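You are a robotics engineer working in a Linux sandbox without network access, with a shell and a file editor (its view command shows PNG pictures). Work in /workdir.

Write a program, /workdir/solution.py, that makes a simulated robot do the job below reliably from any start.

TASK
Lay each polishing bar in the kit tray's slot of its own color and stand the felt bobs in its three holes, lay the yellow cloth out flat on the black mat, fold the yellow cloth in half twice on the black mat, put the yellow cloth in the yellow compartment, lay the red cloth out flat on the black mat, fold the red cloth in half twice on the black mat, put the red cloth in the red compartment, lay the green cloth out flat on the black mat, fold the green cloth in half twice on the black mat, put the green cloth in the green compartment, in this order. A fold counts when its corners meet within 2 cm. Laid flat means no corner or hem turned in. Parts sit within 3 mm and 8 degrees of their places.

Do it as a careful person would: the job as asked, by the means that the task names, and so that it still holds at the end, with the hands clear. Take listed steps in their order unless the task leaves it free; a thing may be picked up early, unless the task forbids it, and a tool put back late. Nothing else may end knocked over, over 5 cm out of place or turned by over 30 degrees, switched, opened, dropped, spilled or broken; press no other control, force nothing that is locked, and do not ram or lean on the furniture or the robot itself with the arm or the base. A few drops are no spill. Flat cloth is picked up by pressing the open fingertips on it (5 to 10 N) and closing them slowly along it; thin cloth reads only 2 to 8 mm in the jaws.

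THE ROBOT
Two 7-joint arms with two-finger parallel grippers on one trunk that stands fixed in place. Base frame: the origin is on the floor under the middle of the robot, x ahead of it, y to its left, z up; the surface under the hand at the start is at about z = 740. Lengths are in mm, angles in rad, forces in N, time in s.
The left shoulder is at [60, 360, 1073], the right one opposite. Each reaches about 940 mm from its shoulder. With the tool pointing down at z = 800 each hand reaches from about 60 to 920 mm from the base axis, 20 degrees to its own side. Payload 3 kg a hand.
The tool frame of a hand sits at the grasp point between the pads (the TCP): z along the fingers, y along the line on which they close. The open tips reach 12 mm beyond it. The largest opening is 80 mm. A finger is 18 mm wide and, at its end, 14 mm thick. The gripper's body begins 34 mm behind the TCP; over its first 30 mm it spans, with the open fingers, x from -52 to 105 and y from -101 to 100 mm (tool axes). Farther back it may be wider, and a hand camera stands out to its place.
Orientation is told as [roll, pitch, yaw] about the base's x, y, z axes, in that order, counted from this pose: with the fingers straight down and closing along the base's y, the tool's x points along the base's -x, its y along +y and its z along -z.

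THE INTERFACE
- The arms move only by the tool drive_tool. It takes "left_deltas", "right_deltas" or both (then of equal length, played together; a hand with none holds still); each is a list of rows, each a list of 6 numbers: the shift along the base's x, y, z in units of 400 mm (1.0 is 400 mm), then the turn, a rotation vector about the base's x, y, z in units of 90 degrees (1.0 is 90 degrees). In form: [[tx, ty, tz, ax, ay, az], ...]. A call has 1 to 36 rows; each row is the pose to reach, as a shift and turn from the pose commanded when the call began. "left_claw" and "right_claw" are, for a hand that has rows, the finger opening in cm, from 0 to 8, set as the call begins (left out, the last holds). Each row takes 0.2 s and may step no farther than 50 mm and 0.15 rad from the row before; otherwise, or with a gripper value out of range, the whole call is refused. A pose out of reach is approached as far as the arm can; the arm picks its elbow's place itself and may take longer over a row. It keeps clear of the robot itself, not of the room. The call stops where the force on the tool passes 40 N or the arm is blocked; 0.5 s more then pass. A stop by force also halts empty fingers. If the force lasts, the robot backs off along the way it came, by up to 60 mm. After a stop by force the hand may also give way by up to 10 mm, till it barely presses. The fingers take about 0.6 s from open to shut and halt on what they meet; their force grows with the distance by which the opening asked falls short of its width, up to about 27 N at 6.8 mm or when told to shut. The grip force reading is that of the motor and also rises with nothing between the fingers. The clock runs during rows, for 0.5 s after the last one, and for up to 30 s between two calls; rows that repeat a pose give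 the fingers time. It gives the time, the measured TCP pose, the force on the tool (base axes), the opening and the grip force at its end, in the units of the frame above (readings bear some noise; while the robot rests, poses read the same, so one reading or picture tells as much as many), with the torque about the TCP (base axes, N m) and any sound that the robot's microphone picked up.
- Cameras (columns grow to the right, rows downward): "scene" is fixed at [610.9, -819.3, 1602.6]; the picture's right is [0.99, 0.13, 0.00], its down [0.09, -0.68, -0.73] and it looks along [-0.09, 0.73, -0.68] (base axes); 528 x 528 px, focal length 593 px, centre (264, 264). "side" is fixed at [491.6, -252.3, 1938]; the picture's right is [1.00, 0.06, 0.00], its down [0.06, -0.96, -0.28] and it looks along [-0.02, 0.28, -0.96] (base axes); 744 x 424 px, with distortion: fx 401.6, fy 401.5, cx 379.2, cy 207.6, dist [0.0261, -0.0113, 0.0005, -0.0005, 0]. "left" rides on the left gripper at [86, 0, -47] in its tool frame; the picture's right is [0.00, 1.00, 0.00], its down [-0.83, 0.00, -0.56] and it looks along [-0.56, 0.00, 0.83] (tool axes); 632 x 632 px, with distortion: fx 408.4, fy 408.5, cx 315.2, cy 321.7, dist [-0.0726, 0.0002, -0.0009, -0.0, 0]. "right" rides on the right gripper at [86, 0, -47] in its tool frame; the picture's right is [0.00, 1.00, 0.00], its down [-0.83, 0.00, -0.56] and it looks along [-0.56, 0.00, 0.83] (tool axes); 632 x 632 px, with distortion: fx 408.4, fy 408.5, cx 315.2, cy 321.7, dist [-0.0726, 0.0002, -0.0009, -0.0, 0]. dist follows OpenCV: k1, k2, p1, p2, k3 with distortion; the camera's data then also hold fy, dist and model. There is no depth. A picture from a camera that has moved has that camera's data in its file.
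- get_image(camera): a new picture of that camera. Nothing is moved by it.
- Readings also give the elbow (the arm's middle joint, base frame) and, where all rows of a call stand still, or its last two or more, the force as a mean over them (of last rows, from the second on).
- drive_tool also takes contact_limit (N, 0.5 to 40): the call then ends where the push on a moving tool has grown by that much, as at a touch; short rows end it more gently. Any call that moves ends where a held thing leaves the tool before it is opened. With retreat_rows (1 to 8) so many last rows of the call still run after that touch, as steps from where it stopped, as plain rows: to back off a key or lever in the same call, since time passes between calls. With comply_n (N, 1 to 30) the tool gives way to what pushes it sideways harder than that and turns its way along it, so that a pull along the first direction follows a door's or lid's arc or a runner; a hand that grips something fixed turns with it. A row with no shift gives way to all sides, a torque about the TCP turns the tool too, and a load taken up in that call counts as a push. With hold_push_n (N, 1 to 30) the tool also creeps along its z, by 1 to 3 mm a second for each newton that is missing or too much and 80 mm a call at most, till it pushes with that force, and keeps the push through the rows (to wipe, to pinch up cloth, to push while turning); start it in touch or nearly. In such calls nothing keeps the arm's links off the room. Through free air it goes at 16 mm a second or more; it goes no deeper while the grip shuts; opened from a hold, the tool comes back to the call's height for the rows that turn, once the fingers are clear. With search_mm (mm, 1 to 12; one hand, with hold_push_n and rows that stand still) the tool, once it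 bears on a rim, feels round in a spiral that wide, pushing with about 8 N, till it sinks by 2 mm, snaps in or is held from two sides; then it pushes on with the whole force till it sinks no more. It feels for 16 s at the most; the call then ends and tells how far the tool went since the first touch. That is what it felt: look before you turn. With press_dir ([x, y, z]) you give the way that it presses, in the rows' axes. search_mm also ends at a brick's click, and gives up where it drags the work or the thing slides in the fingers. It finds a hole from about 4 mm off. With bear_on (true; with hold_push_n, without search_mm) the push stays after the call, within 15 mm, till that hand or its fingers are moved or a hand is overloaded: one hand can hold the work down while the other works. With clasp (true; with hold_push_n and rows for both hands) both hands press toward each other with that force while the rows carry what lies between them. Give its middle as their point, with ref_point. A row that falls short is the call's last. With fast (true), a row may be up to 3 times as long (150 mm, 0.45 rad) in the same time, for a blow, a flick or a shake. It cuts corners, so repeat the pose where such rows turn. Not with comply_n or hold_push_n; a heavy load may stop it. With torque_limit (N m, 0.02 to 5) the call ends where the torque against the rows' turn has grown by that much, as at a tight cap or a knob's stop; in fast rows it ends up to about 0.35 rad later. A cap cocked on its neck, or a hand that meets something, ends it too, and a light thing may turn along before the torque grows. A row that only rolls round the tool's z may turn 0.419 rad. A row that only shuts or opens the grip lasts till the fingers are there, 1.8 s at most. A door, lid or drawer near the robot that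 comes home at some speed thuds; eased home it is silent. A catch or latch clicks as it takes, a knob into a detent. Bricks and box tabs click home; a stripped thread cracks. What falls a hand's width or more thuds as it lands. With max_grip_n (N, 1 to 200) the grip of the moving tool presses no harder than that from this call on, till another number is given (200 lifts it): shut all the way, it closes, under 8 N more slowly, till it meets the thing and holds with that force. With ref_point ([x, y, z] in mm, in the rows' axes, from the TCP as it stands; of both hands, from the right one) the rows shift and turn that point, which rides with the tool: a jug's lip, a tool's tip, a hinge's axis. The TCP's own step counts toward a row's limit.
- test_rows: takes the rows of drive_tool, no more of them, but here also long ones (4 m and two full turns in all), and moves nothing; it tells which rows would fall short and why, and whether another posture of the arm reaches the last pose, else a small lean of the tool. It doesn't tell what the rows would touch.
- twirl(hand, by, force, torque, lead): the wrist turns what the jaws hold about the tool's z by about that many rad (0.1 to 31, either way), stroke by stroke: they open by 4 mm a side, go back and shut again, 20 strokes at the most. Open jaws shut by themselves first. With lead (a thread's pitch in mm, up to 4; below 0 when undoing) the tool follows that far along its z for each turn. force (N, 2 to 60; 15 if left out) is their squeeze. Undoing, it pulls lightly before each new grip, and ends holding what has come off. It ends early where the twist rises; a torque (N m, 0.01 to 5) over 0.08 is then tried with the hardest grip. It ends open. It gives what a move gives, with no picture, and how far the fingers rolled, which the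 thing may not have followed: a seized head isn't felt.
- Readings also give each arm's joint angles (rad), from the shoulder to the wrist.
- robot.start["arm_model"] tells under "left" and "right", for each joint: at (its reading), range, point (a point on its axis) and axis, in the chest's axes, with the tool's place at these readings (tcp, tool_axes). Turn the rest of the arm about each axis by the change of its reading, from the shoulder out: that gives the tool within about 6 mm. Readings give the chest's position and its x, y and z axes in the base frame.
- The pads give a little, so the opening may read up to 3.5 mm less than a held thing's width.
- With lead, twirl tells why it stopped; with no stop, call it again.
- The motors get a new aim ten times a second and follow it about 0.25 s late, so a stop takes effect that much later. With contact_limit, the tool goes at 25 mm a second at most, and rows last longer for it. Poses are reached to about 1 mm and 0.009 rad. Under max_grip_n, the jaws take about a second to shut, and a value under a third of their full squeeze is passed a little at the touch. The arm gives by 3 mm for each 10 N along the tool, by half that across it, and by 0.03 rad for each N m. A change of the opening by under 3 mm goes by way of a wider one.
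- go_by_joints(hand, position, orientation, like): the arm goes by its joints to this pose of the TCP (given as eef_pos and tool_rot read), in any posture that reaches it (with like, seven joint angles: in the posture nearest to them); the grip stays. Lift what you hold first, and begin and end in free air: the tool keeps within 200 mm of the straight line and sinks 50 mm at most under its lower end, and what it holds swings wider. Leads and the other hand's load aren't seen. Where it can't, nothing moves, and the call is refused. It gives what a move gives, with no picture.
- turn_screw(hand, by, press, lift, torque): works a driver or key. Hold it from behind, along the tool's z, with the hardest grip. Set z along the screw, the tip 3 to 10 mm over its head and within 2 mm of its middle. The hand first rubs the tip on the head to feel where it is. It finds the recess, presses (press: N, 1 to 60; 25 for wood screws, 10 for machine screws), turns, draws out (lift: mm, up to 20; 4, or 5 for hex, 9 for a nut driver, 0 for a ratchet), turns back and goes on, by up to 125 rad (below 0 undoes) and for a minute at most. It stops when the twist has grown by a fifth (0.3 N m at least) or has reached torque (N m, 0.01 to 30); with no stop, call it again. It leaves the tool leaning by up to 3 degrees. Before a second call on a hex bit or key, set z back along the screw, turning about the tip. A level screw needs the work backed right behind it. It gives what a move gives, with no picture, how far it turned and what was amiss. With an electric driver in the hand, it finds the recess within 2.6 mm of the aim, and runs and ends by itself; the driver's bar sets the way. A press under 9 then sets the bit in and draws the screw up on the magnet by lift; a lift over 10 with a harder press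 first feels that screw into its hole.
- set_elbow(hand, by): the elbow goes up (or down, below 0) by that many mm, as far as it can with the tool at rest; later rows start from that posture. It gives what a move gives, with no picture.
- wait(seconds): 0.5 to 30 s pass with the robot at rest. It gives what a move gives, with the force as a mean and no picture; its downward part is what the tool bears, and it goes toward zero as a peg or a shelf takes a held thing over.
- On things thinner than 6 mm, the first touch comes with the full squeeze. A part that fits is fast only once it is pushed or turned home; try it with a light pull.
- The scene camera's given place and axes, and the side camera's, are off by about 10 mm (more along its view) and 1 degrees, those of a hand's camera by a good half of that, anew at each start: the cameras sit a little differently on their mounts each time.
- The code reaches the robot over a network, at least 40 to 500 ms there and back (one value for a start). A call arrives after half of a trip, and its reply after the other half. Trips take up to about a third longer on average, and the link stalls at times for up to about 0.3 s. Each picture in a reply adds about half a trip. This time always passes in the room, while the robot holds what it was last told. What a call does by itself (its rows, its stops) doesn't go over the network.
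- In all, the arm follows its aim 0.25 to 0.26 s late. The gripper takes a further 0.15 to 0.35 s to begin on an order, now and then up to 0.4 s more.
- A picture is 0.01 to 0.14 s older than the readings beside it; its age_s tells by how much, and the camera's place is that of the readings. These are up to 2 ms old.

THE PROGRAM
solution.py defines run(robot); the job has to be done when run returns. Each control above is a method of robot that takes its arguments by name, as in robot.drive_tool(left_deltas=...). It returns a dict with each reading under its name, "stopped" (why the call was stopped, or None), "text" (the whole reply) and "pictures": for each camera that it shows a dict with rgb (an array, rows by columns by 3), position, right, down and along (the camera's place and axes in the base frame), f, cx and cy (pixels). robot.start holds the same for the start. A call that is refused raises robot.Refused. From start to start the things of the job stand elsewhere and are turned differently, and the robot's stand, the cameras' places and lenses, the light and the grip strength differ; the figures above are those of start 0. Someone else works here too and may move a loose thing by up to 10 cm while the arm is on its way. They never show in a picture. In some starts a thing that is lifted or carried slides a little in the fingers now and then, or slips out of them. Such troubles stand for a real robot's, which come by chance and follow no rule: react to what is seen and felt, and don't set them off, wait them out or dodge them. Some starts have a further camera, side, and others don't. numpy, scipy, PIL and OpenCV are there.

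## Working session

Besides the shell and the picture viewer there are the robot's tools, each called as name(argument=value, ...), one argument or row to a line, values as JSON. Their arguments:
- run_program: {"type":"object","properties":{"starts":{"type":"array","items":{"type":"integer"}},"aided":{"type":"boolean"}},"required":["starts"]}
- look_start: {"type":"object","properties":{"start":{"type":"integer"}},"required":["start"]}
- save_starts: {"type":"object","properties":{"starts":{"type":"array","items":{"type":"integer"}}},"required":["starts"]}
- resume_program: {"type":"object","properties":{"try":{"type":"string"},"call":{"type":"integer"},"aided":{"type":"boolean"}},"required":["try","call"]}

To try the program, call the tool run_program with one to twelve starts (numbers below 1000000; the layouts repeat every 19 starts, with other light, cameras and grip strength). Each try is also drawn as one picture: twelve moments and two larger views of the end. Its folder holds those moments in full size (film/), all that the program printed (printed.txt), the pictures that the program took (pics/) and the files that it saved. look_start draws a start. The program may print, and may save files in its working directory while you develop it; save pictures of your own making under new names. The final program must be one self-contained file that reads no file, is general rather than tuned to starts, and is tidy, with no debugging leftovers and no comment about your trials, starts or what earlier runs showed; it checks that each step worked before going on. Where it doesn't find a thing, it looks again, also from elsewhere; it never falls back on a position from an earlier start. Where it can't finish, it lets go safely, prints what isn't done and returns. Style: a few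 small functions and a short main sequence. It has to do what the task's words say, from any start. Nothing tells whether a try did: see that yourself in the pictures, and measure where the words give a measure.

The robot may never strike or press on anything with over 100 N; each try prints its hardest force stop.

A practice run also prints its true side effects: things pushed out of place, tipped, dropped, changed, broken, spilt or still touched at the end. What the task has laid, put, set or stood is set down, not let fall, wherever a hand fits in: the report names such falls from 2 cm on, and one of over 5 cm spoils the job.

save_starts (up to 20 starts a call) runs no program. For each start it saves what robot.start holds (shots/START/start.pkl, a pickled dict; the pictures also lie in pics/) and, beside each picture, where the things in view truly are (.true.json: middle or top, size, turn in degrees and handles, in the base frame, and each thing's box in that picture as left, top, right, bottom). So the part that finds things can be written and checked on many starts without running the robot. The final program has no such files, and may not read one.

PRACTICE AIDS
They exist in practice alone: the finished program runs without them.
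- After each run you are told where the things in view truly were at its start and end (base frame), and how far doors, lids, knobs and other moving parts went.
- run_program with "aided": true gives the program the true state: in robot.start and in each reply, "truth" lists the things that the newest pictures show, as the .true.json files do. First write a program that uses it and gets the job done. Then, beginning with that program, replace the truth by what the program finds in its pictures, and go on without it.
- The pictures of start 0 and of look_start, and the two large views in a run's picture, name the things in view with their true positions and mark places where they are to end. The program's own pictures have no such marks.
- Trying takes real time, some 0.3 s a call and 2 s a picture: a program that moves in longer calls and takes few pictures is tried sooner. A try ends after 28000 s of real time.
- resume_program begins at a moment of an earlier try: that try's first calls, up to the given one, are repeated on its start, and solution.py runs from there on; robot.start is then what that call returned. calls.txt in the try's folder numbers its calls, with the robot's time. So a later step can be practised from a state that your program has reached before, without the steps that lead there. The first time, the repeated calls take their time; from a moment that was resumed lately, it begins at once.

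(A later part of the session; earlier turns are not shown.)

```bash
cd /workdir && cat exp/e8.py dev.py off.py src/b_mat.py
```

```text
def flatness(cloth):
    y=cloth.yaw(0); u=heading(y); a,b=cloth.corners(u); d,c=cloth.corners(-u)[::-1]
    Q=[a,b,c,d]; s=[norm(Q[i]-Q[i-1]) for i in range(4)]
    log('QUAD',*s,'diag',norm(a-c),norm(b-d)); return min(s)
def fold1(rig,mat,cloth,delta):
    u=heading(cloth.yaw(CROSSWISE)); v=np.cross(UP,u); mids={}
    for h in HANDS:
        out=SIDE[h]*v; a,b=cloth.corners(out); p,n=cloth.rim((a+b)/2,out)
        mids[h]=p-INSET*n-u*delta/2; log('SIDE',h,norm(a-b))
    yaw=bearing(mids['left']-mids['right'])-PI/2
    pinch(rig,{h:(mids[h],outward(h,yaw)) for h in HANDS},mat[2])
    y=PI/4; depth=(CLOTH-PINCH)/2
    let_go(rig,HANDS,22*lay(rig,mat-72*heading(y),y,1,held_span(rig),depth)[0])
def fold2(rig,mat,cloth,colour,lean,p,high):
    u=heading(cloth.yaw(-PI/4)); v=np.cross(UP,u); E={}
    for h in HANDS:
        out=SIDE[h]*v; a,b=cloth.corners(out); E[h]=cloth.rim((a+b)/2,out,40); log('SIDE',h,norm(a-b))
    log('WIDTH',norm(E['left'][0]-E['right'][0]))
    R=['right']
    def hold(h,lean,p):
        e,n=E[h]; return e-n*(p+9*np.cos(lean)-12*np.sin(lean)),outward(h,bearing(SIDE[h]*n)-PI/2,-lean)
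    pt,ax=hold('right',lean,p)
    rig.go('right',at(pt,mat[2]+100),ax,jaws=PINCH,rest=2)
    def refine():
        c=find_cloth(rig.look('right'),colour,at(E['right'][0],mat[2]+.7),80,.5); was=E['right']
        E['right']=c.rim(at(was[0],mat[2]+.7),was[1],40); log('REFINE',(E['right'][0]-was[0])@was[1],bearing(E['right'][1])-bearing(was[1]))
    refine()
    if high:
        touch(rig,{'right':(cloth.middle,outward('right',bearing(u)))},mat[2]+2,60,high)
        rig.stay(R,jaws=0,hold_push_n=high); log('HIGH',high,rig.width('right')); rig.look('right')
        rig.stay(R,jaws=61,hold_push_n=high); lift(rig,R,80); rig.look('right')
    pinch(rig,{'left':hold('left',.08,-1),'right':hold('right',lean,p)},mat[2]+1.4)
    for k in range(2):
        rig.look('right'); rig.robot.get_image(camera='scene')
        if rig.width('right')>3 or k: break
        press(rig,R,6); rig.stay(R,jaws=PINCH,hold_push_n=6)
        slide(rig,{'right':(rig.tcp('right')-10*E['right'][1],rig.axes('right'))},5,3)
        rig.go('right',at(pt,mat[2]+100),ax,rest=2); refine()
        pinch(rig,{'right':hold('right',lean,p)},mat[2]+1.4)
    lift(rig,HANDS,40)
    for h in HANDS: rig.look(h)
    let_go(rig,HANDS,22*lay(rig,mat+vec(72,-15,0),0,-1,held_span(rig),(CLOTH-PINCH)/2,.15)[0])
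def stow(rig,mat,cloth,colour,kind,goal):
    R=['right']
    for k in range(3):
        u=heading(cloth.yaw(0)); a,b=cloth.corners(-u); edge,out=cloth.rim((a+b)/2,-u); L=norm(edge-cloth.rim(sum(cloth.corners(u))/2,u)[0])
        op,force,grow=((56,12,0),(56,22,1),(70,12,1),(42,16,0))[(kind+k)%4]
        ax=lambda o:spin(min(4.9/((o if grow else op)+14),.2)*np.cross(UP,out))@outward('right',wrap(bearing(out),PI))
        touch(rig,{'right':(edge-(op/2-4)*out,ax(op))},mat[2]+1,op,force); start=rig.tcp('right')
        rig.go('left',*rig.viewpoint('left',edge,320,outward('left',0,-.4)),rest=1); rig.look('left')
        steps=np.linspace(op,0,int(op/8)+1)[1:]
        for i,o in enumerate(steps):
            goal_=start-out*(op-max(o,7))/2
            rig.follow({'right':[(at(goal_,rig.tcp('right')[2]),ax(o))]},step=2.5,jaws=o,hold_push_n=force)
            if i==len(steps)//2-1: rig.look('left')
        rig.stay(R,jaws=0); log('CLAMP',op,force,grow,rig.width('right')); rig.look('left')
        if rig.width('right')>4.6 or k==2: break
        rig.stay(R,jaws=op,hold_push_n=5); lift(rig,R,60); cloth=view_mat(rig,mat,colour)
    hang_=L-op+4
    rig.move({'right':[(rig.tcp('right')+25*UP,None)]},step=15); rig.look('left')
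    rig.move({'right':[(rig.tcp('right')+(hang_+30)*UP,outward('right'))]},step=20,ease=True,rest=1); rig.look('left')
    tail=goal+vec(L/2+6,0,0)
    rig.move({'left':[rest_pose('left')],'right':[(rig.tcp('right')+40*UP,None),(tail+vec(0,0,hang_+85),None)]},step=30,ease=True,rest=2)
    rig.move({'right':[(tail+vec(0,0,hang_+TIP),None),(tail+vec(18-hang_,0,48),None),(tail+vec(-hang_-8,0,22),None)]},step=15,ease=True)
    rig.look('right')
    rig.stay(R,jaws=66); rig.look('right'); lift(rig,R,90)
    rig.go('right',*rig.viewpoint('right',goal,300,outward('right',0,.3)),jaws=80,rest=1); rig.look('right')
def drop(rig,mat):
    held=[h for h in HANDS if rig.width(h)<15]
    if held:
        rig.follow({h:[(at(rig.tcp(h),max(rig.tcp(h)[2],900)),None),(at(mat,max(rig.tcp(h)[2],900))+vec(0,SIDE[h]*110,0),outward(h)),(mat+vec(0,SIDE[h]*110,50),None)] if h in held else [(at(rig.tcp(h),1000),None),rest_pose(h)] for h in HANDS}); let_go(rig,held)
def run(robot):
    robot=Spy(robot); rig=Rig(robot); w=which(robot); log('layout',w); colour='yellow'
    try:
        mat,yaw=calibrate(rig); log('mat',mat,np.degrees(yaw)); mat[2]+=.8
        near=mat+vec(113,-252,TRAY_HEIGHT-3); ins=survey(rig,'right',near,lambda p:find_insert(p,near),'insert')
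        goal=at(ins.middle-166*heading(ins.yaw),mat[2]+3)
        near=at(mat+vec(90,200,0),mat[2]+10)
        cloth=survey(rig,'left',near,lambda p:find_cloth(p,colour,near),'cloth')
        for k in range(2):
            try: open_up(rig,mat,colour,take_diagonal(rig,mat,colour,cloth))
            except Trouble as e: log('TROUBLE',e); drop(rig,mat)
            cloth=view_mat(rig,mat,colour); flatness(cloth)
            if cloth.area>.7*CLOTH**2: break
        else: return
        for j in range(3):
            tab,back=((36,30),(45,35),(28,22))[(w+j)%3]; log('LAYFLAT',j,tab,back)
            try: lay_flat(rig,mat,cloth,(1,-1,1)[j],tab,back)
            except Trouble as e: log('TROUBLE',e); drop(rig,mat)
            cloth=view_mat(rig,mat,colour); m=flatness(cloth)
            if (j or k) and m>233 and cloth.area>.95*CLOTH**2: break
        delta=(7,11,15)[w//2%3]; log('DELTA',delta)
        fold1(rig,mat,cloth,delta); cloth=view_mat(rig,mat,colour); flatness(cloth)
        fold2(rig,mat,cloth,colour,(.25,.35)[w%2],(-1,1)[w//6%2],(0,0,0,25)[w%4]); cloth=view_mat(rig,mat,colour); flatness(cloth)
        stow(rig,mat,cloth,colour,(w+w//4)%4,goal)
    except Exception: log(traceback.format_exc())


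# ---------------------------------------------------------------- DEV
import time, pickle, traceback
def log(*a):
    with open('log.txt','a') as f: print(*[str(np.round(x.astype(float),1).tolist()).replace(' ','') if isinstance(x,np.ndarray) else ('%.2f'%x if isinstance(x,float) else x) for x in a],file=f)
class Spy:
    def __init__(s,robot):
        s._r=robot; s.start=robot.start; s.Refused=robot.Refused; s.last=robot.start; s.n=0; s.t0=time.time()
    def _who(s):
        return '/'.join(f.name for f in traceback.extract_stack()[:-2] if f.name not in('drive','follow','move','go','stay','look','wait','run','<module>','_run','<lambda>','<dictcomp>','<listcomp>') and f.filename==traceback.extract_stack()[-1].filename)[-48:]
    def drive_tool(s,**kw):
        L=s.last=s._r.drive_tool(**kw); hs=[h for h in HANDS if h+'_deltas' in kw]
        log('t%.0f'%L['t'],s._who(),'n%d'%len(kw[hs[0]+'_deltas']),*['%s%s F%s w%s g%.0f'%(h[0],str(np.round(L[h+'_eef_pos'],1).tolist()).replace(' ',''),str(np.round(L[h+'_wrist_force']).astype(int).tolist()).replace(' ',''),L[h+'_width'],L[h+'_grip_force'])+(' T%s'%str(np.round(100*np.array(L[h+'_ft_torque'])@tool(*L[h+'_tool_rot'][::-1])).astype(int).tolist()[:2]).replace(' ','') if 'hold_push_n' in kw else '') for h in hs],(L['stopped'] or '')[:100],*[l[:200] for l in L['text'].split('\n') if not l.startswith(('left_','right_','left j','right j','t:','chest','stopped','stops so'))])
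        return L
    def wait(s,**kw):
        s.last=s._r.wait(**kw); return s.last
    def test_rows(s,**kw):
        r=s._r.test_rows(**kw); log('test',r['text'][:200]); return r
    def get_image(s,camera):
        r=s._r.get_image(camera=camera); s.n+=1
        p=dict(r['pictures'][camera]); p['truth']=r.get('truth'); p['state']={k:v for k,v in s.last.items() if k not in('pictures','truth','text')}; p['cam']=camera; p['who']=s._who()
        p['rgb']=cv2.imencode('.png',p['rgb'])[1]
        if RIG and camera in HANDS: p['mount']=RIG[0].mount[camera]; p['gains']=RIG[0].gains[camera]; p['place']=RIG[0].camera[camera][0]
        pickle.dump(p,open('s%03d.pkl'%s.n,'wb')); log('  pic',s.n,camera,p['who'])
        return r
    def __getattr__(s,k): return getattr(s._r,k)
RIG=[]
_init=Rig.__init__
def _init2(self,robot):
    _init(self,robot); RIG[:]=[self]
Rig.__init__=_init2
def seed(robot):
    return int(abs(robot.start['left_eef_pos'][0])*10)
def which(robot):
    return min(IDS,key=lambda s:abs(IDS[s]-robot.start['left_eef_pos'][0]))
IDS={0: 564.2, 1: 460.8, 2: 507.4, 3: 591.9, 4: 500.1, 5: 537.1, 6: 498.7, 7: 587.8, 8: 592.0, 9: 498.0, 10: 444.6, 11: 512.4, 12: 453.9, 13: 481.7, 14: 437.4, 15: 452.8, 16: 461.4, 17: 487.4, 18: 426.4}
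"""offline helpers"""
import glob, pickle, os
exec(''.join(open(f).read() for f in sorted(glob.glob('/workdir/src/[a-y]_*.py'))),globals())
def log(*a): print(*[np.round(x,1) if isinstance(x,np.ndarray) else x for x in a])
def load(path,mount=None,gains=None):
    d=pickle.load(open(path,'rb'))
    if d['rgb'].ndim<3: d['rgb']=cv2.imdecode(d['rgb'],1)
    st=d['state']; h=d['cam']; place=vec(*st[h+'_eef_pos'])+tool(*st[h+'_tool_rot'][::-1])@d.get('place',vec(86,0,-47)) if h in HANDS else vec(*d['position'])
    p=Picture(d,place,d.get('mount',np.zeros(6)) if mount is None else mount,d.get('gains',np.ones(3)) if gains is None else gains); p.d=d; p.path=path
    return p
def pics(run,who=None):
    out=[]
    for f in sorted(glob.glob(f'/workdir/runs/{run}/s[0-9]*.pkl')):
        d=pickle.load(open(f,'rb'))
        if who is None or who in d.get('who',''): out.append(load(f))
    return out
def bgr(rgb): return np.clip(rgb,0,255).astype(np.uint8)[:,:,::-1].copy()
def sheet(ims,cols=4,size=400,out='/workdir/tmp/m.png',labels=None):
    o=[]
    for i,im in enumerate(ims):
        h,w=im.shape[:2]; s=size/max(h,w); im=cv2.resize(im,(int(w*s),int(h*s)),interpolation=cv2.INTER_AREA if s<1 else cv2.INTER_CUBIC)
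        c=np.zeros((size,size,3),np.uint8); c[:im.shape[0],:im.shape[1]]=im
        if labels: cv2.putText(c,str(labels[i]),(3,14),0,.5,(255,0,255),1)
        o.append(c)
    while len(o)%cols: o.append(o[0]*0)
    cv2.imwrite(out,np.vstack([np.hstack(o[i:i+cols]) for i in range(0,len(o),cols)]))

def hsv(rgb):
    hue, saturation, value = cv2.split(cv2.cvtColor(cv2.GaussianBlur(rgb, (0, 0), 0.8), cv2.COLOR_RGB2HSV))
    return np.where(hue > 240, hue - 360, hue), saturation, value


# ---------------------------------------------------------------- the mat and the cameras

MAT, MAT_THICK = 300.0, 3.0
CALIBRATION_VIEWS = ((0.0, 0.3, 400), (1.3, -0.05, 400), (2.3, 0.25, 370), (3.2, 0.6, 340))  # yaw, pitch, distance


def rest_pose(hand):
    return vec(430, SIDE[hand] * 430, 1060), outward(hand)


def rough_mat(picture, z):
    """Middle and bearing of the dark square of the mat's size, or None."""
    plan = Plan(picture, at(picture.eye + picture.axes[:, 2] * (picture.eye[2] - z), z), 450, 2.0)
    grey = cv2.GaussianBlur(plan.rgb.max(axis=2), (0, 0), 1)
    for level in np.percentile(grey[plan.seen], [20, 30, 40, 15, 50, 10]):
        for part in patches(opened(plan.seen & (grey < 1.25 * level), 11), 0.75 * (MAT / 2) ** 2):
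            middle, length, width, yaw = box_round(plan.place(outline(part)))
            if max(abs(length - MAT), abs(width - MAT)) < 20:
                return middle, wrap(yaw, PI / 2)
    return None


def mat_edge(picture, middle, bearing_out):
    """Two pixels on the side of the mat that faces that way, or None."""
    out, along = heading(bearing_out), heading(bearing_out + PI / 2)
    across, places = np.arange(-40, 40, 0.25), np.linspace(-0.42, 0.42, 41) * MAT
    points = middle + np.outer(places, along)[:, None] + np.outer(across + MAT / 2, out)
    grey = np.mean([picture.sample(points + along * shift).mean(axis=2) for shift in (-2, 0, 2)], axis=0)
    light = gaussian_filter1d(grey, 4, axis=1) > 1.25 * np.median(grey[:, :40], axis=1, keepdims=True)
    slope, columns = gaussian_filter1d(grey, 3, axis=1, order=1) ** 3, np.arange(len(across))
    best = (slope * (np.abs(columns - light.argmax(axis=1)[:, None]) < 10)).argmax(axis=1)
    weight = np.maximum(slope, 1e-9) * (np.abs(columns - best[:, None]) <= 6)
    edge = weight @ across / weight.sum(axis=1)
    rise, offset = siegelslopes(edge, places)
    good = light.any(axis=1) & (np.abs(edge - offset - rise * places) < 0.4)
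    if good.sum() < 18:
        return None
    ends = places[good][[0, -1]]
    line = np.polyval(np.polyfit(places[good], edge[good], 1), ends)
    return picture.project(middle + np.outer(ends, along) + np.outer(line + MAT / 2, out))


def fit_mounts(pictures, middle, yaw):
    """Each camera's offset on its mount and the mat's pose that agree with all pictures."""
    spread, shake = np.repeat([5, 0.01], 3), 0.001
    views = [(index, picture) for index, hand in enumerate(HANDS) for picture in pictures[hand]]
    edges = [[mat_edge(picture, middle, yaw + side * PI / 2) for side in range(4)] for _, picture in views]

    def misfit(x):
        mounts, shakes, errors = x[4:16].reshape(2, 6) * spread, x[16:].reshape(-1, 3) * shake, []
        for (index, picture), own, sides in zip(views, shakes, edges):
            picture.remount(mounts[index] + np.r_[0, 0, 0, own])
            for side, pixels in enumerate(sides):
                out = heading(x[3] / 100 + side * PI / 2)
                foot_shows = (picture.eye - middle) @ out > MAT / 2
                if pixels is not None:
                    errors.extend((picture.on_plane(pixels, x[2] - MAT_THICK * foot_shows) - x[:3]) @ out - MAT / 2)
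        return np.r_[errors, 0.15 * x[4:]]

    first = np.r_[middle, yaw * 100, np.zeros(12 + 3 * len(views))]
    fit = least_squares(misfit, least_squares(misfit, first).x, loss="soft_l1", f_scale=0.4)
    errors = np.abs(fit.fun[:4 - len(first)])
    if len(errors) < 6 * len(views) or np.median(errors) > 0.4:
        raise Trouble("the cameras do not agree on the mat")
    return dict(zip(HANDS, fit.x[4:16].reshape(2, 6) * spread)), fit.x[:3], fit.x[3] / 100


def find_mat(rig):
    for y in (180, 330, 30):
        rig.go("left", *rig.viewpoint("left", vec(480, y, 743), 480, tool(0, 0.45)), jaws=80, rest=1)
        found = rough_mat(rig.look("left"), 743)
        if found:
            return found
    raise Trouble("the mat is not in sight")


def calibrate(rig):
    """Find the mat, and from several views of it where the cameras sit and how they tint."""
    rig.move({hand: [(at(rig.tcp(hand), 1060), None), rest_pose(hand)] for hand in HANDS}, jaws=80)
    middle, yaw = find_mat(rig)
    pictures = {hand: [] for hand in HANDS}
    for hand in HANDS:
        for turn, pitch, distance in CALIBRATION_VIEWS:
            rig.go(hand, *rig.viewpoint(hand, middle, distance, tool(-SIDE[hand] * turn, pitch)), rest=2)
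            pictures[hand].append(rig.look(hand))
        rig.go(hand, *rest_pose(hand))
        tint = np.median([np.median(Plan(p, middle, 100, 4.0).rgb, axis=(0, 1)) for p in pictures[hand]], axis=0)
        rig.gains[hand] = tint.mean() / tint
    rig.mount, middle, yaw = fit_mounts(pictures, middle, yaw)
    return middle, yaw
```

```bash
cd /workdir && cat src/c_parts.py exp/e2.py; cat tmp/v19.py tmp/q2.py; ls runs | tail -30; ls runs/016_start0 | head -30; cat py
```

```text
# ---------------------------------------------------------------- bars and bobs

BAR_COLOURS = ("white", "brown", "blue")
BAR_LENGTH, BAR_WIDTH, BAR_HEIGHT = 90.0, 28.0, 24.0
BOB_WIDTH, BOB_LENGTH, BOB_TOP = 18.0, 52.0, 58.0
TRAY_HEIGHT, TRAY_FLOOR = 34.0, 6.0
SLOT_PITCH, MARK_TO_SLOT, SLOT_DEPTH, HOLE_DEPTH = 52.0, 63.0, 11.0, 20.0
SURVEY = ((0, 0, 380), (0, 0, 500), (-60, 170, 450), (-60, -170, 450), (-200, 0, 450))  # shift in x and y, distance


class Insert:
    """The part of the tray with the slots and holes, known from the coloured mark before each slot."""

    def __init__(self, marks):
        self.yaw = wrap(box_round(np.array(list(marks.values())))[3] + PI / 2, PI)
        ahead, across, row = heading(self.yaw), heading(self.yaw + PI / 2), np.mean(list(marks.values()), axis=0)
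        self.middle = row + MARK_TO_SLOT * ahead
        self.slots = {colour: self.middle + across * SLOT_PITCH * round((mark - row) @ across / SLOT_PITCH)
                      for colour, mark in marks.items()}
        self.holes = [self.middle + MARK_TO_SLOT * ahead + across * SLOT_PITCH * i for i in (-1, 0, 1)]

    def covers(self, point):
        offset = (point - self.middle) @ spin(UP * self.yaw)
        return max(abs(offset[:2])) < 80


def find_insert(picture, near):
    plan = Plan(picture, near, 200, 0.6)
    for marks in product(*([middle for middle, _ in faces(plan, colour, 25, 21, 3.5)] for colour in BAR_COLOURS)):
        gaps = sorted(norm(a - b) for a, b in combinations(marks, 2))
        if np.allclose(gaps, vec(1, 1, 2) * SLOT_PITCH, atol=2.5):
            return Insert(dict(zip(BAR_COLOURS, marks)))
    return None


def find_bars(picture, colour, near):
    return faces(Plan(picture, near, 250), colour, BAR_LENGTH - 1, BAR_WIDTH - 1, 5)


def find_bobs(picture, near):
    return faces(Plan(picture, near, 220, 0.7), "white", BOB_WIDTH - 1, BOB_WIDTH - 1, 3.5)


def overreach(hand, point):
    """How far beyond the easy reach of an upright tool a point on the table lies."""
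    return np.linalg.norm(point[..., :2] - vec(60, SIDE[hand] * 360), axis=-1) - 780


def upright(hand, point, yaw):
    """Tool axes for taking something there, leaning no more than the reach asks for."""
    return tool(yaw, -np.clip(overreach(hand, point) / 170, 0, 0.4))


def take_over(rig, hand):
    """Send the other hand to its rest, out of this one's way."""
    other = OTHER[hand]
    if norm(rig.tcp(other) - rest_pose(other)[0]) > 10:
        rig.move({other: [(at(rig.tcp(other), max(rig.tcp(other)[2], 950)), None), rest_pose(other)]})


def travel(rig, hand, point, axes, clear=890, **options):
    """Go there by way of a height that clears everything on the table."""
    here, way = rig.tcp(hand), []
    if norm((point - here)[:2]) > 30:
        way = [(at(end, clear), turned) for end, turned in ((here, None), (point, axes)) if end[2] < clear]
    rig.move({hand: way + [(point, axes)]}, **options)


def survey(rig, hand, near, find, what):
    """Look for something about near, from one place after another."""
    take_over(rig, hand)
    for dx, dy, distance in SURVEY:
        target = near + vec(dx, dy, 0)
        axes = tool(0, np.interp(target[0], [520, 720], [0.45, 0.1]))
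        travel(rig, hand, *rig.viewpoint(hand, target, distance, axes), jaws=80, rest=1)
        found = find(rig.look(hand))
        if found:
            return found
    raise Trouble(f"{what} is not in sight")


def pick_up(rig, hand, top, yaw, find, width, depth):
    """Take the part whose top was seen there, the TCP so deep below that top; find gives (top, yaw) pairs."""
    take_over(rig, hand)
    for _ in range(4):
        travel(rig, hand, top + 60 * UP, upright(hand, top, wrap(yaw, PI)), jaws=width + 8, rest=1)
        seen = [found for found in find(rig.look(hand), top) if norm(found[0] - top) < 130]
        if not seen:
            raise Trouble("the part is no longer there")
        was, (top, yaw) = top, min(seen, key=lambda found: norm(found[0] - top))
        if norm(top - was) < 8:
            break
    axes = upright(hand, top, wrap(yaw, PI))
    rig.go(hand, top + (TIP + 6) * UP, axes)
    blocked = rig.follow({hand: [(top - depth * UP, axes)]}, contact_limit=6)
    if not blocked:
        rig.stay([hand], jaws=0)
    holds = not blocked and abs(rig.width(hand) - width + 1.5) < 3.5
    grip = (rig.tcp(hand) - top) @ spin(UP * wrap(yaw, PI))
    if not holds:
        rig.stay([hand], jaws=width + 8)
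    rig.go(hand, rig.tcp(hand) + 35 * UP, step=20)
    if not holds:
        raise Trouble("the fingers missed the part")
    return grip


def lower_into(rig, hand, place, axes, depth, offsets):
    """Lower what is held, its foot at the rim when the TCP is at place, until it has sunk that deep."""
    for offset in offsets:
        rig.go(hand, place + offset + 4 * UP, axes, step=25, rest=1)
        rig.follow({hand: [(place + offset - (depth + 12) * UP, axes)]}, contact_limit=3, step=4)
        log('   sunk', place[2] - rig.tcp(hand)[2], offset)
        if rig.tcp(hand)[2] < place[2] - 0.6 * depth:
            return True
        rig.go(hand, at(rig.tcp(hand), place[2] + 4))
    return False
def truth(robot,name,near):
    T=[t for t in robot.last.get('truth') or [] if name in t['name'] and 'centre' in t]
    if not T: return None
    t=min(T,key=lambda t:norm(vec(*t['centre'])-near)); return t['centre'],t.get('yaw'),t.get('tilt')
def parts(robot,rig,mat):
    table=mat[2]-MAT_THICK
    near=at(mat+vec(80,-250,0),table+TRAY_HEIGHT)
    insert=survey(rig,'right',near,lambda p:find_insert(p,near),'the tray'); log('insert',insert.middle,np.degrees(insert.yaw))
    rig.move({'right':[rest_pose('right')]})
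    for colour in BAR_COLOURS:
      try:
        near=at(mat+vec(230,-70,0),table+BAR_HEIGHT)
        find=lambda p,near:[b for b in find_bars(p,colour,near) if not insert.covers(b[0])]
        top,yaw=survey(rig,'left',near,lambda p:find(p,near),'bar')[0]
        hand='left'
        grip=pick_up(rig,hand,top,yaw,find,BAR_WIDTH,-1.5); log('grip',grip,truth(robot,colour+' pol',top))
        pitch=rig.state[hand+'_tool_rot'][1]
        travel(rig,hand,insert.middle+vec(0,0,110),tool(insert.yaw,pitch),rest=1)
        insert=find_insert(rig.look(hand),insert.middle) or insert; log('insert',insert.middle,np.degrees(insert.yaw))
        place=insert.slots[colour]+spin(UP*insert.yaw)@grip+BAR_HEIGHT*UP; axes=tool(insert.yaw,pitch)
        rig.go(hand,place+20*UP,axes,rest=1); rig.look(hand); robot.wait(seconds=.5); log('held',truth(robot,colour+' pol',place),rig.tcp(hand))
        ok=lower_into(rig,hand,place,axes,SLOT_DEPTH,[vec(x,y,0) for x,y in((0,0),(1.2,0),(-1.2,0),(0,1),(0,-1),(2.4,0),(-2.4,0))])
        rig.stay([hand],jaws=38); rig.go(hand,rig.tcp(hand)+90*UP,rest=1); rig.look(hand); robot.wait(seconds=.5)
        log('RESULT',colour,ok,truth(robot,colour+' pol',place))
      except Trouble as e: log('TROUBLE',e)
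    for k in range(3):
      try:
        near=at(mat+vec(280,-240,0),table+BOB_TOP)
        find=lambda p,near:[(b[0],0.0) for b in find_bobs(p,near) if not insert.covers(b[0])]
        hand='right'
        top,yaw=min(survey(rig,hand,near,lambda p:find(p,near),'bob'),key=lambda b:b[0][0])
        grip=pick_up(rig,hand,top,yaw,find,BOB_WIDTH,8); log('grip',grip,truth(robot,'bob',top))
        pitch=rig.state[hand+'_tool_rot'][1]
        travel(rig,hand,insert.middle+vec(15,0,120),tool(insert.yaw,pitch),rest=1)
        insert=find_insert(rig.look(hand),insert.middle) or insert; log('insert',insert.middle,np.degrees(insert.yaw))
        place=insert.holes[k]+spin(UP*insert.yaw)@grip+BOB_LENGTH*UP; axes=tool(insert.yaw,pitch)
        rig.go(hand,place+15*UP,axes,rest=1); rig.look(hand); robot.wait(seconds=.5); log('held',truth(robot,'bob',place),rig.tcp(hand))
        ok=lower_into(rig,hand,place,axes,HOLE_DEPTH,[vec(x,y,0) for x,y in((0,0),(.8,0),(-.8,0),(0,.8),(0,-.8),(1.6,0),(-1.6,0),(2.4,0),(-2.4,0))])
        rig.stay([hand],jaws=28); rig.go(hand,rig.tcp(hand)+70*UP,rest=1); rig.look(hand); robot.wait(seconds=.5)
        log('RESULT bob',k,ok,truth(robot,'bob',place))
      except Trouble as e: log('TROUBLE',e)
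def hang(robot,rig,mat,colour):
    near=at(mat+vec(90,200,0),mat[2]+10)
    plan,mask=survey(rig,'left',near,lambda p:find_cloth(p,colour,near),'cloth')
    point,yaw=heap_pinch(plan,mask,40); log('heap',point,yaw)
    travel(rig,'left',at(point,830),tool(yaw),jaws=40)
    rig.follow({'left':[(at(point,mat[2]+20),None)]},step=20)
    pinch(rig,['left'])
    rig.follow({'left':[(rig.tcp('left')+40*UP,None)]},step=20)
    station=vec(470,100,HANG_HEIGHT); holder='left'
    rig.move({'left':[(at(point,1080),None),(station,outward('left'))],'right':[watching('right',station,.45)]},ease=True)
    for it in range(2):
        free=OTHER[holder]; s=SIDE[free]
        tip,err=lowest_tip(rig,holder,colour); log('tip',tip,err,'len',norm(tip-station))
        level=outward(free,0,-PI/2); goal=at(tip,max(tip[2]+12,925))
        rig.go(free,goal+vec(0,s*110,0),level,jaws=60,rest=1); rig.look(free)
        rig.go(free,goal,step=35); rig.stay([free],jaws=0); rig.look(free)
        away=unit(goal-station)
        st=rig.follow({free:[(goal+45*away,None)]},contact_limit=3)
        ln=norm(rig.tcp(free)-rig.tcp(holder)); log('span',ln,st,rig.width(free))
        if not st:
            rig.go(free,goal+vec(0,s*110,0),jaws=60); continue
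        d=np.clip(.7*ln,150,200)
        rig.follow({free:[(at(station,1050)+vec(0,s*90,0),outward(free,0,-.8)),(at(station,1160)+vec(0,s*20,0),outward(free))],holder:[(at(station,1190)+vec(0,-s*(d-120),0),None),(at(station,1120)+vec(0,s*(20-d),0),outward(holder,0,-.7))]},ease=True)
        rig.stay([holder],jaws=70)
        rig.follow({free:[(station,outward(free))],holder:[watching(holder,station,.45)]},ease=True)
        holder=free
    free=OTHER[holder]
    tip,err=lowest_tip(rig,holder,colour); log('tip',tip,err,'len',norm(tip-station))
    rig.look(holder)
    scan(rig,holder,station)
def scan(rig,holder,station):
    free=OTHER[holder]
    for a in np.linspace(-2.4,2.4,9):
        rig.go(holder,station,outward(holder,a),ease=True,rest=1); rig.look(free)
    rig.go(holder,station,outward(holder,1.2),ease=True,rest=1); rig.look(free)
def run(robot):
    robot=Spy(robot); rig=Rig(robot); w=which(robot); log('layout',w)
    try:
        mat,yaw=calibrate(rig); log('mat',mat,np.degrees(yaw))
        parts(robot,rig,mat)
        hang(robot,rig,mat,('yellow','red','green')[w%3])
    except Exception: log(traceback.format_exc())
from off import *
import sys
run=sys.argv[1]; ims=[];lab=[]; N=int(sys.argv[2])
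for s in sys.argv[3:]:
    P=[p for p in pics('%s_start%s'%(run,s)) if p.d['who'].endswith('view_mat')][:N]
    for p in P:
        pl=Plan(p,(vec(430,180,745) if s=="15" else vec(480,130,745)),190,1.7); ims.append(bgr(pl.rgb*1.4)[::-1,::-1].copy()); lab.append(s+p.path[-8:-4]+p.d['who'][-4:])
    for k in range(N-len(P)): ims.append(ims[-1]*0); lab.append('')
sheet(ims,N,min(200,1950//N),labels=lab)
from off import *
import sys
# RUN cols size  start:pic,pic ...
run=sys.argv[1]; ims=[];lab=[]
for a in sys.argv[4:]:
    s,ks=a.split(':')
    for k in ks.split(','):
        p=load('runs/%s_start%s/s%03d.pkl'%(run,s,int(k))); im=bgr(p.rgb*1.3)
        if p.d['cam']=='scene': im=cv2.resize(im[130:330,130:330],(600,600))
        ims.append(im); lab.append('%s:%s %s %s'%(s,k,p.d['cam'][0],p.d['who'][-12:]))
sheet(ims,int(sys.argv[2]),int(sys.argv[3]),labels=lab)
013_start46
013_start47
013_start48
013_start49
014_start0
014_start1
014_start10
014_start11
014_start2
014_start3
014_start4
014_start5
014_start6
014_start7
014_start8
014_start9
015_start0
015_start1
016_start0
016_start1
016_start10
016_start15
016_start2
016_start3
016_start4
016_start5
016_start6
016_start7
016_start8
016_start9
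calls.txt
film
film.png
log.txt
pics
printed.txt
s001.pkl
s002.pkl
s003.pkl
s004.pkl
s005.pkl
s006.pkl
s007.pkl
s008.pkl
s009.pkl
s010.pkl
s011.pkl
s012.pkl
s013.pkl
s014.pkl
s015.pkl
s016.pkl
s017.pkl
s018.pkl
s019.pkl
s020.pkl
s021.pkl
s022.pkl
s023.pkl
s024.pkl
#!/bin/bash
cd /workdir; PYTHONPATH=$PYTHONPATH:/workdir exec python3 "$@"
```

View /workdir/start0/pics/000_scene.png

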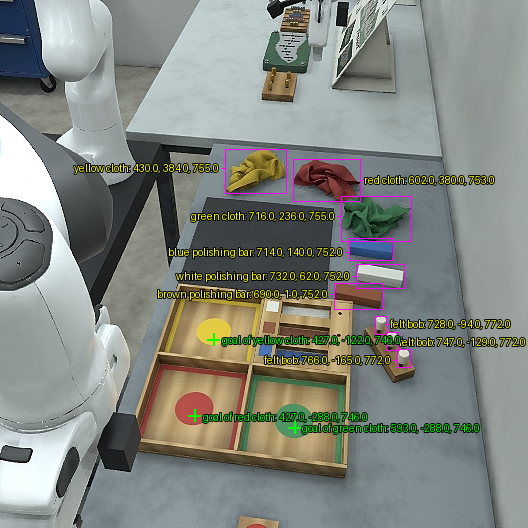

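```bash
cd /workdir && ./py tmp/v19.py 016 8 0 2 4 5 6 8 9 10
```

```text
(no output)
```

View /workdir/tmp/m.png

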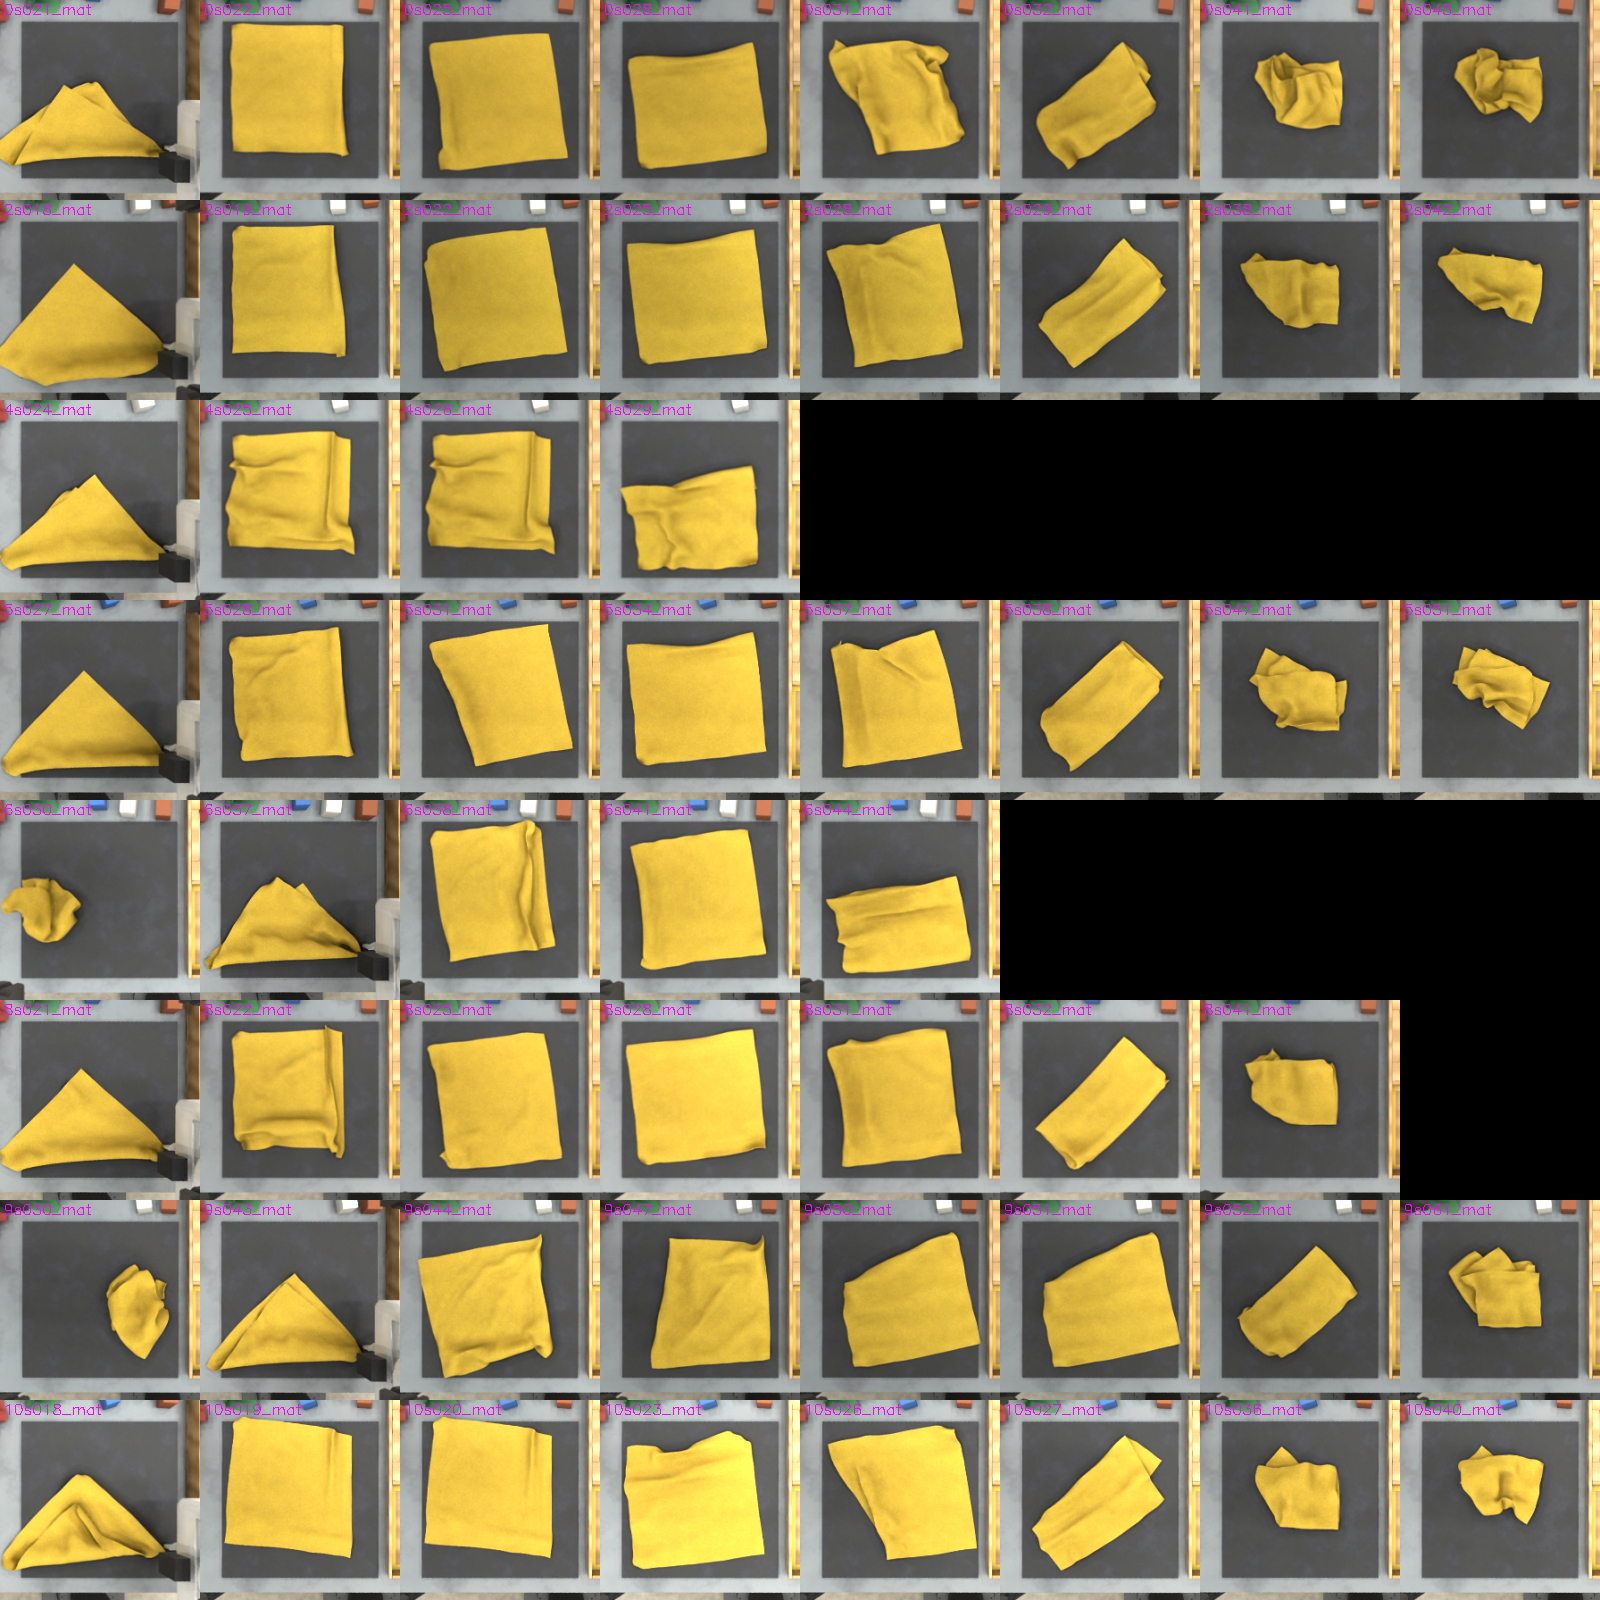

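```bash
cd /workdir && sed -n 1,200p exp/e6.py | cut -c1-220; grep -h CLAMP runs/016_start*/log.txt
```

```text
V={}
def touch(rig,holds,surface,opening):
    rig.move({h:[(at(rig.tcp(h),max(rig.tcp(h)[2],surface+70)),None),(at(p,surface+70),a),(at(p,surface+24),a)] for h,(p,a) in holds.items()},jaws=opening,rest=1)
    rig.follow({h:[(at(p,surface+17),a)] for h,(p,a) in holds.items()},step=5,rest=1)
    rig.follow({h:[(at(p,surface+13.5+8*np.hypot(*a[:2,2])),a)] for h,(p,a) in holds.items()},step=1.5)
def close(rig,hands,opening,style,force=6):
    rig.stay(hands,3,hold_push_n=force)
    if style==1:
        for k in (.75,.5,.25): rig.stay(hands,jaws=opening*k,hold_push_n=force)
    if style==2:
        rig.stay(hands,jaws=0,hold_push_n=force,max_grip_n=4); rig.stay(hands,jaws=0,max_grip_n=200)
    elif rig.stay(hands,jaws=0,hold_push_n=force): rig.stay(hands,jaws=0)
def pinch(rig,holds,surface,opening=PINCH,force=6,tag='',lift=35):
    left=dict(holds)
    for k in range(3):
        touch(rig,left,surface,opening+6*k); style=(V['style']+k)%3
        close(rig,left,opening+6*k,style,force)
        log('PINCH',tag,'style',style,'try',k,'open',opening+6*k,[(h[0],rig.width(h)) for h in left])
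        left={h:v for h,v in left.items() if rig.width(h)<1.1}
        if not left: break
        rig.follow({h:[(rig.tcp(h)+12*UP,None)] for h in left},step=15)
    rig.follow({h:[(rig.tcp(h)+lift*UP,None)] for h in holds},step=15)
    for h in holds: rig.look(h)
    return all(rig.width(h)>1.0 for h in holds)
def lay2(rig,end,yaw,forward,span,depth,axes=None,lean=0):
    ahead=forward*heading(yaw)
    def st(back,up):
        P=pair(end-back*ahead+up*UP,yaw,span,lean)
        return P if axes is None else {h:(P[h][0],axes[h]) for h in P}
    S=[st(depth+20,depth+70),st(depth,depth),st(25,50),st(-5,29),st(0,18)]
    rig.move({h:[(at(rig.tcp(h),max(rig.tcp(h)[2],end[2]+.8*depth)),None),S[0][h]] for h in HANDS},step=35,ease=True,rest=2)
    rig.move({h:[s[h] for s in S[1:]] for h in HANDS},step=20,ease=True)
    return ahead
def unpinch(rig,hands,surface,opening,drag):
    rig.follow({h:[(at(rig.tcp(h),surface+14),None)] for h in hands},step=2)
    rig.stay(hands,3,hold_push_n=5); rig.stay(hands,jaws=opening,hold_push_n=5)
    for h in hands: rig.look(h)
    if norm(drag)>1: rig.follow({h:[(rig.tcp(h)+drag,None)] for h in hands},step=6,hold_push_n=4)
    rig.follow({h:[(rig.tcp(h)+10*UP,None),(rig.tcp(h)+80*UP,None)] for h in hands},step=25)
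def top_view(rig,mat,colour,hand='right'):
    take_over(rig,hand); return view_mat(rig,hand,mat,colour)
def drop(rig,mat):
    held=[h for h in HANDS if rig.width(h)<15]
    if held:
        rig.follow({h:[(at(mat,rig.tcp(h)[2])+vec(0,SIDE[h]*110,0),outward(h)),(mat+vec(0,SIDE[h]*110,60),None)] if h in held else [rest_pose(h)] for h in HANDS}); let_go(rig,held)
def mirrored(rig,holder,apex,length):
    m=vec(1,SIDE[holder],1); f=OTHER[holder]; slack=np.clip(.7*length,150,200)
    rig.move({f:[(apex+m*vec(0,-90,-220),outward(f,0,-.8)),(apex+m*vec(0,-20,-110),outward(f))],
              holder:[(apex+m*vec(0,slack-120,-80),None),(apex+m*vec(0,slack-20,-150),outward(holder,0,-.7))]},ease=True)
    rig.stay([holder],jaws=70)
    rig.move({f:[(apex,outward(f))],holder:[watching(holder,apex,.45)]},ease=True)
def open_up(rig,mat,colour,cloth):
    point,yaw=cloth.foothold("left",np.linspace(-1.2,.9,8),lambda p:np.linalg.norm(p-cloth.middle,axis=1))
    take_over(rig,"left")
    if not pinch(rig,{"left":(point,tool(yaw))},mat[2]-(3 if max(abs((point-mat)[:2]))>150 else 0),tag='heap'): raise Trouble("missed the cloth")
    apex=mat+vec(-10,-30,HANG_HEIGHT)
    rig.move({"left":[(at(point,mat[2]+340),None),(apex,outward("left"))],"right":[watching("right",apex,.45)]},ease=True)
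    holder='left'
    for k in range(5):
        length=catch(rig,holder,colour); log('LEN',k,length)
        if length>280 and k or k==4: break
        mirrored(rig,holder,apex,length); holder=OTHER[holder]
    span=length+15; log('SPAN',span)
    middle=mat+vec(100,span/2-125,330)
    rig.move({h:[p] for h,p in pair(middle,0,span).items()},ease=True)
    let_go(rig,["left"],20*lay(rig,at(middle,mat[2])-vec(200,0,0),0,-1,span,190))
    cloth,held=view_mat(rig,"left",mat,colour),at(rig.tcp("right"),mat[2]+2)
    corner=max(cloth.edge,key=lambda p:p[0]-.5*abs(norm(p-held)-235)); log('NEXT',norm(corner-held))
    if not pinch(rig,{"left":corner_hold(cloth,"left",corner,held,35,20)},mat[2],tag='apex'): raise Trouble("missed the corner")
    unpinch(rig,HANDS,mat[2],44,20*lay2(rig,mat+vec(75,0,0),0,1,218,215))
def ends(cloth,fw):
    return [max(cloth.edge,key=lambda p:fw*p[0]+s*p[1]) for s in(1,-1)]
def relay(rig,mat,cloth,fw,kind):
    l,r=ends(cloth,fw); C={'left':(l,r),'right':(r,l)}; width=norm(l-r); log('RELAY',kind,fw,width)
    if kind==2:
        H={}
        for h in HANDS:
            p,a=corner_hold(cloth,h,*C[h],27,24); H[h]=p,spin(-fw*SIDE[h]*.6*UP)@a
        if not pinch(rig,H,mat[2],36,tag='diag'): raise Trouble('missed')
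        ax={h:outward(h,-fw*SIDE[h]*.6) for h in HANDS}
        unpinch(rig,HANDS,mat[2],38,10*lay2(rig,mat+vec(fw*83,0,0),0,fw,width-48-8,205,ax))
        return
    op,across=((40,34),(26,24),None,(40,30))[kind]
    if not pinch(rig,{h:corner_hold(cloth,h,*C[h],across,14) for h in HANDS},mat[2],op,tag='hem'): raise Trouble('missed')
    ahead=lay2(rig,mat+vec(fw*(125-across-op/2),0,0),0,fw,width-28,250-across-op/2)
    if kind==3:
        rig.follow({h:[(rig.tcp(h)+25*ahead+4*UP,None)] for h in HANDS},step=5,jaws=44)
        rig.follow({h:[(rig.tcp(h)+80*UP,None)] for h in HANDS},step=25)
    else: unpinch(rig,HANDS,mat[2],op+4,op/2*ahead)
def dragback(rig,mat,cloth,fw,far):
    l,r=ends(cloth,fw); C={'left':(l,r),'right':(r,l)}
    touch(rig,{h:corner_hold(cloth,h,*C[h],22,18) for h in HANDS},mat[2],4)
    rig.stay(HANDS,3,hold_push_n=4)
    rig.follow({h:[(rig.tcp(h)+vec(fw*far,0,0),None)] for h in HANDS},step=8,hold_push_n=4)
    rig.follow({h:[(rig.tcp(h)+10*UP,None),(rig.tcp(h)+80*UP,None)] for h in HANDS},step=25)
def frame(cloth,about):
    mid,L,W,yaw=box_round(cloth.edge); yaw=wrap(yaw,PI/2,about); u,v=heading(yaw),heading(yaw+PI/2)
    a,b=(cloth.edge-mid)@u,(cloth.edge-mid)@v
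    side=lambda a,b,s:np.median(a[(s*a>0)&(np.abs(b)<.6*np.abs(b).max())])
    a0,a1,b0,b1=side(a,b,-1),side(a,b,1),side(b,a,-1),side(b,a,1)
    return mid+u*(a0+a1)/2+v*(b0+b1)/2,yaw,a1-a0,b1-b0
def fold1(rig,mat,cloth,lead,delta):
    mid,yaw,L,W=frame(cloth,0); u=heading(yaw); log('FRAME',mid,yaw,L,W)
    if L<238: mid=mid+u*lead*(245-L)/2
    if not pinch(rig,pair(mid+u*delta/2,yaw,W-28),mat[2],30,tag='fold1'): raise Trouble('missed fold1')
    y=-1.45
    let_go(rig,HANDS,22*lay(rig,mat-42*heading(y),y,-1,W-28,110,.15))
def fold2(rig,mat,cloth,lean):
    mid,yaw,L,W=frame(cloth,0); u,v=heading(yaw),heading(yaw+PI/2); log('FRAME',mid,yaw,L,W)
    b=(cloth.edge-mid)@v; near=np.abs((cloth.edge-mid)@u)<28; hi,lo=np.median(b[near&(b>0)]),np.median(b[near&(b<0)])
    hi-=11-12*np.sin(lean); lo+=4+9-12*np.sin(lean)
    pinch(rig,pair(mid+v*(hi+lo)/2,yaw,hi-lo,lean),mat[2],36,tag='fold2')
    let_go(rig,HANDS,22*lay(rig,mat-vec(42,0,0),0,-1,hi-lo,108,lean))
def stow(rig,mat,cloth,kind,goal):
    mid,yaw,L,W=frame(cloth,0); u,v=heading(yaw),heading(yaw+PI/2); log('FRAME',mid,yaw,L,W); R=['right']
    take_over(rig,'right'); edge=mid-u*L/2
    if kind==3:
        pinch(rig,{'right':(edge+u*40,outward('right',yaw))},mat[2]+3,50,10,tag='stow',lift=20); hang=L-65
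    else:
        op,roll=((45,.07),(30,.09),(45,.15))[kind]
        ax=spin(-roll*v)@outward('right',yaw)
        p=edge+u*(op/2-4-12*np.sin(roll))
        touch(rig,{'right':(p,ax)},mat[2]-.5+(op/2+6)*np.sin(roll),op)
        rig.stay(R,3,hold_push_n=5); rig.look('right')
        if kind<2:
            for k in(2/3,1/3,0):
                rig.follow({'right':[(rig.tcp('right')+u*op/6,None)]},step=op/11,jaws=op*k,hold_push_n=5)
        else:
            for k in(2/3,1/3,0): rig.stay(R,2,jaws=op*k,hold_push_n=5)
        rig.stay(R,jaws=0)
        log('SCOOP',kind,rig.width('right')); rig.look('right'); hang=L-op
        rig.follow({'right':[(rig.tcp('right')+20*UP,None)]},step=15); rig.look('right')
    rig.move({'right':[(rig.tcp('right')+u*50+70*UP,outward('right',yaw)),(mat+vec(40,0,220),outward('right'))],'left':[watching('left',mat+vec(40,0,470),.9)]},step=25,ease=True); rig.look('left'); rig.look('right')
    end=goal+vec(L/2-hang-3,0,0)
    rig.move({'left':[rest_pose('left')],'right':[(end+vec(hang-5,0,hang+80),None)]},step=30,ease=True,rest=2)
    rig.move({'right':[(end+vec(hang-5,0,hang+8),None),(end+vec(25,0,50),None),(end+vec(0,0,26),None)]},step=15,ease=True)
    rig.look('right')
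    rig.stay(R,jaws=36); rig.look('right'); rig.go('right',rig.tcp('right')+90*UP,step=20)
    rig.go('right',*rig.viewpoint('right',goal,300,outward('right',0,.3)),jaws=80,rest=1); rig.look('right')
def run(robot):
    robot=Spy(robot); rig=Rig(robot); w=which(robot); log('layout',w); colour='yellow'
    V['style']=w%3
    try:
        mat,yaw=calibrate(rig); log('mat',mat,np.degrees(yaw)); mat[2]+=.8
        near=mat+vec(113,-252,TRAY_HEIGHT-3); ins=survey(rig,'right',near,lambda p:find_insert(p,near),'insert')
        goal=at(ins.middle-166*heading(ins.yaw),mat[2]+3)
        near=at(mat+vec(90,200,0),mat[2]+10)
        cloth=survey(rig,'left',near,lambda p:find_cloth(p,colour,near),'cloth')
        for k in range(2):
            try: open_up(rig,mat,colour,cloth)
            except Trouble as e: log('TROUBLE',e); drop(rig,mat)
            cloth=top_view(rig,mat,colour)
            if cloth.area>.68*CLOTH**2: break
        else: return
        lead=1
        for j in range(3 if k==0 else 1):
            try: relay(rig,mat,cloth,-lead,(w+j)%4)
            except Trouble as e: log('TROUBLE',e); drop(rig,mat)
            lead=-lead; cloth=top_view(rig,mat,colour)
        if cloth.area<.91*CLOTH**2:
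            dragback(rig,mat,cloth,-lead,45); cloth=top_view(rig,mat,colour)
        fold1(rig,mat,cloth,lead,(8,14)[w//2%2]); cloth=top_view(rig,mat,colour)
        fold2(rig,mat,cloth,(.15,.25)[w%2]); cloth=top_view(rig,mat,colour)
        stow(rig,mat,cloth,(w+w//4)%4,goal)
    except Exception: log(traceback.format_exc())
CLAMP 56 12 0 2.90
CLAMP 56 22 1 4.10
CLAMP 70 12 1 3.30
CLAMP 56 12 0 2.20
CLAMP 56 22 1 8.00
CLAMP 70 12 1 2.80
CLAMP 42 16 0 3.20
CLAMP 56 12 0 8.90
CLAMP 70 12 1 4.40
CLAMP 42 16 0 6.40
CLAMP 70 12 1 5.00
CLAMP 42 16 0 1.70
CLAMP 56 12 0 7.40
```

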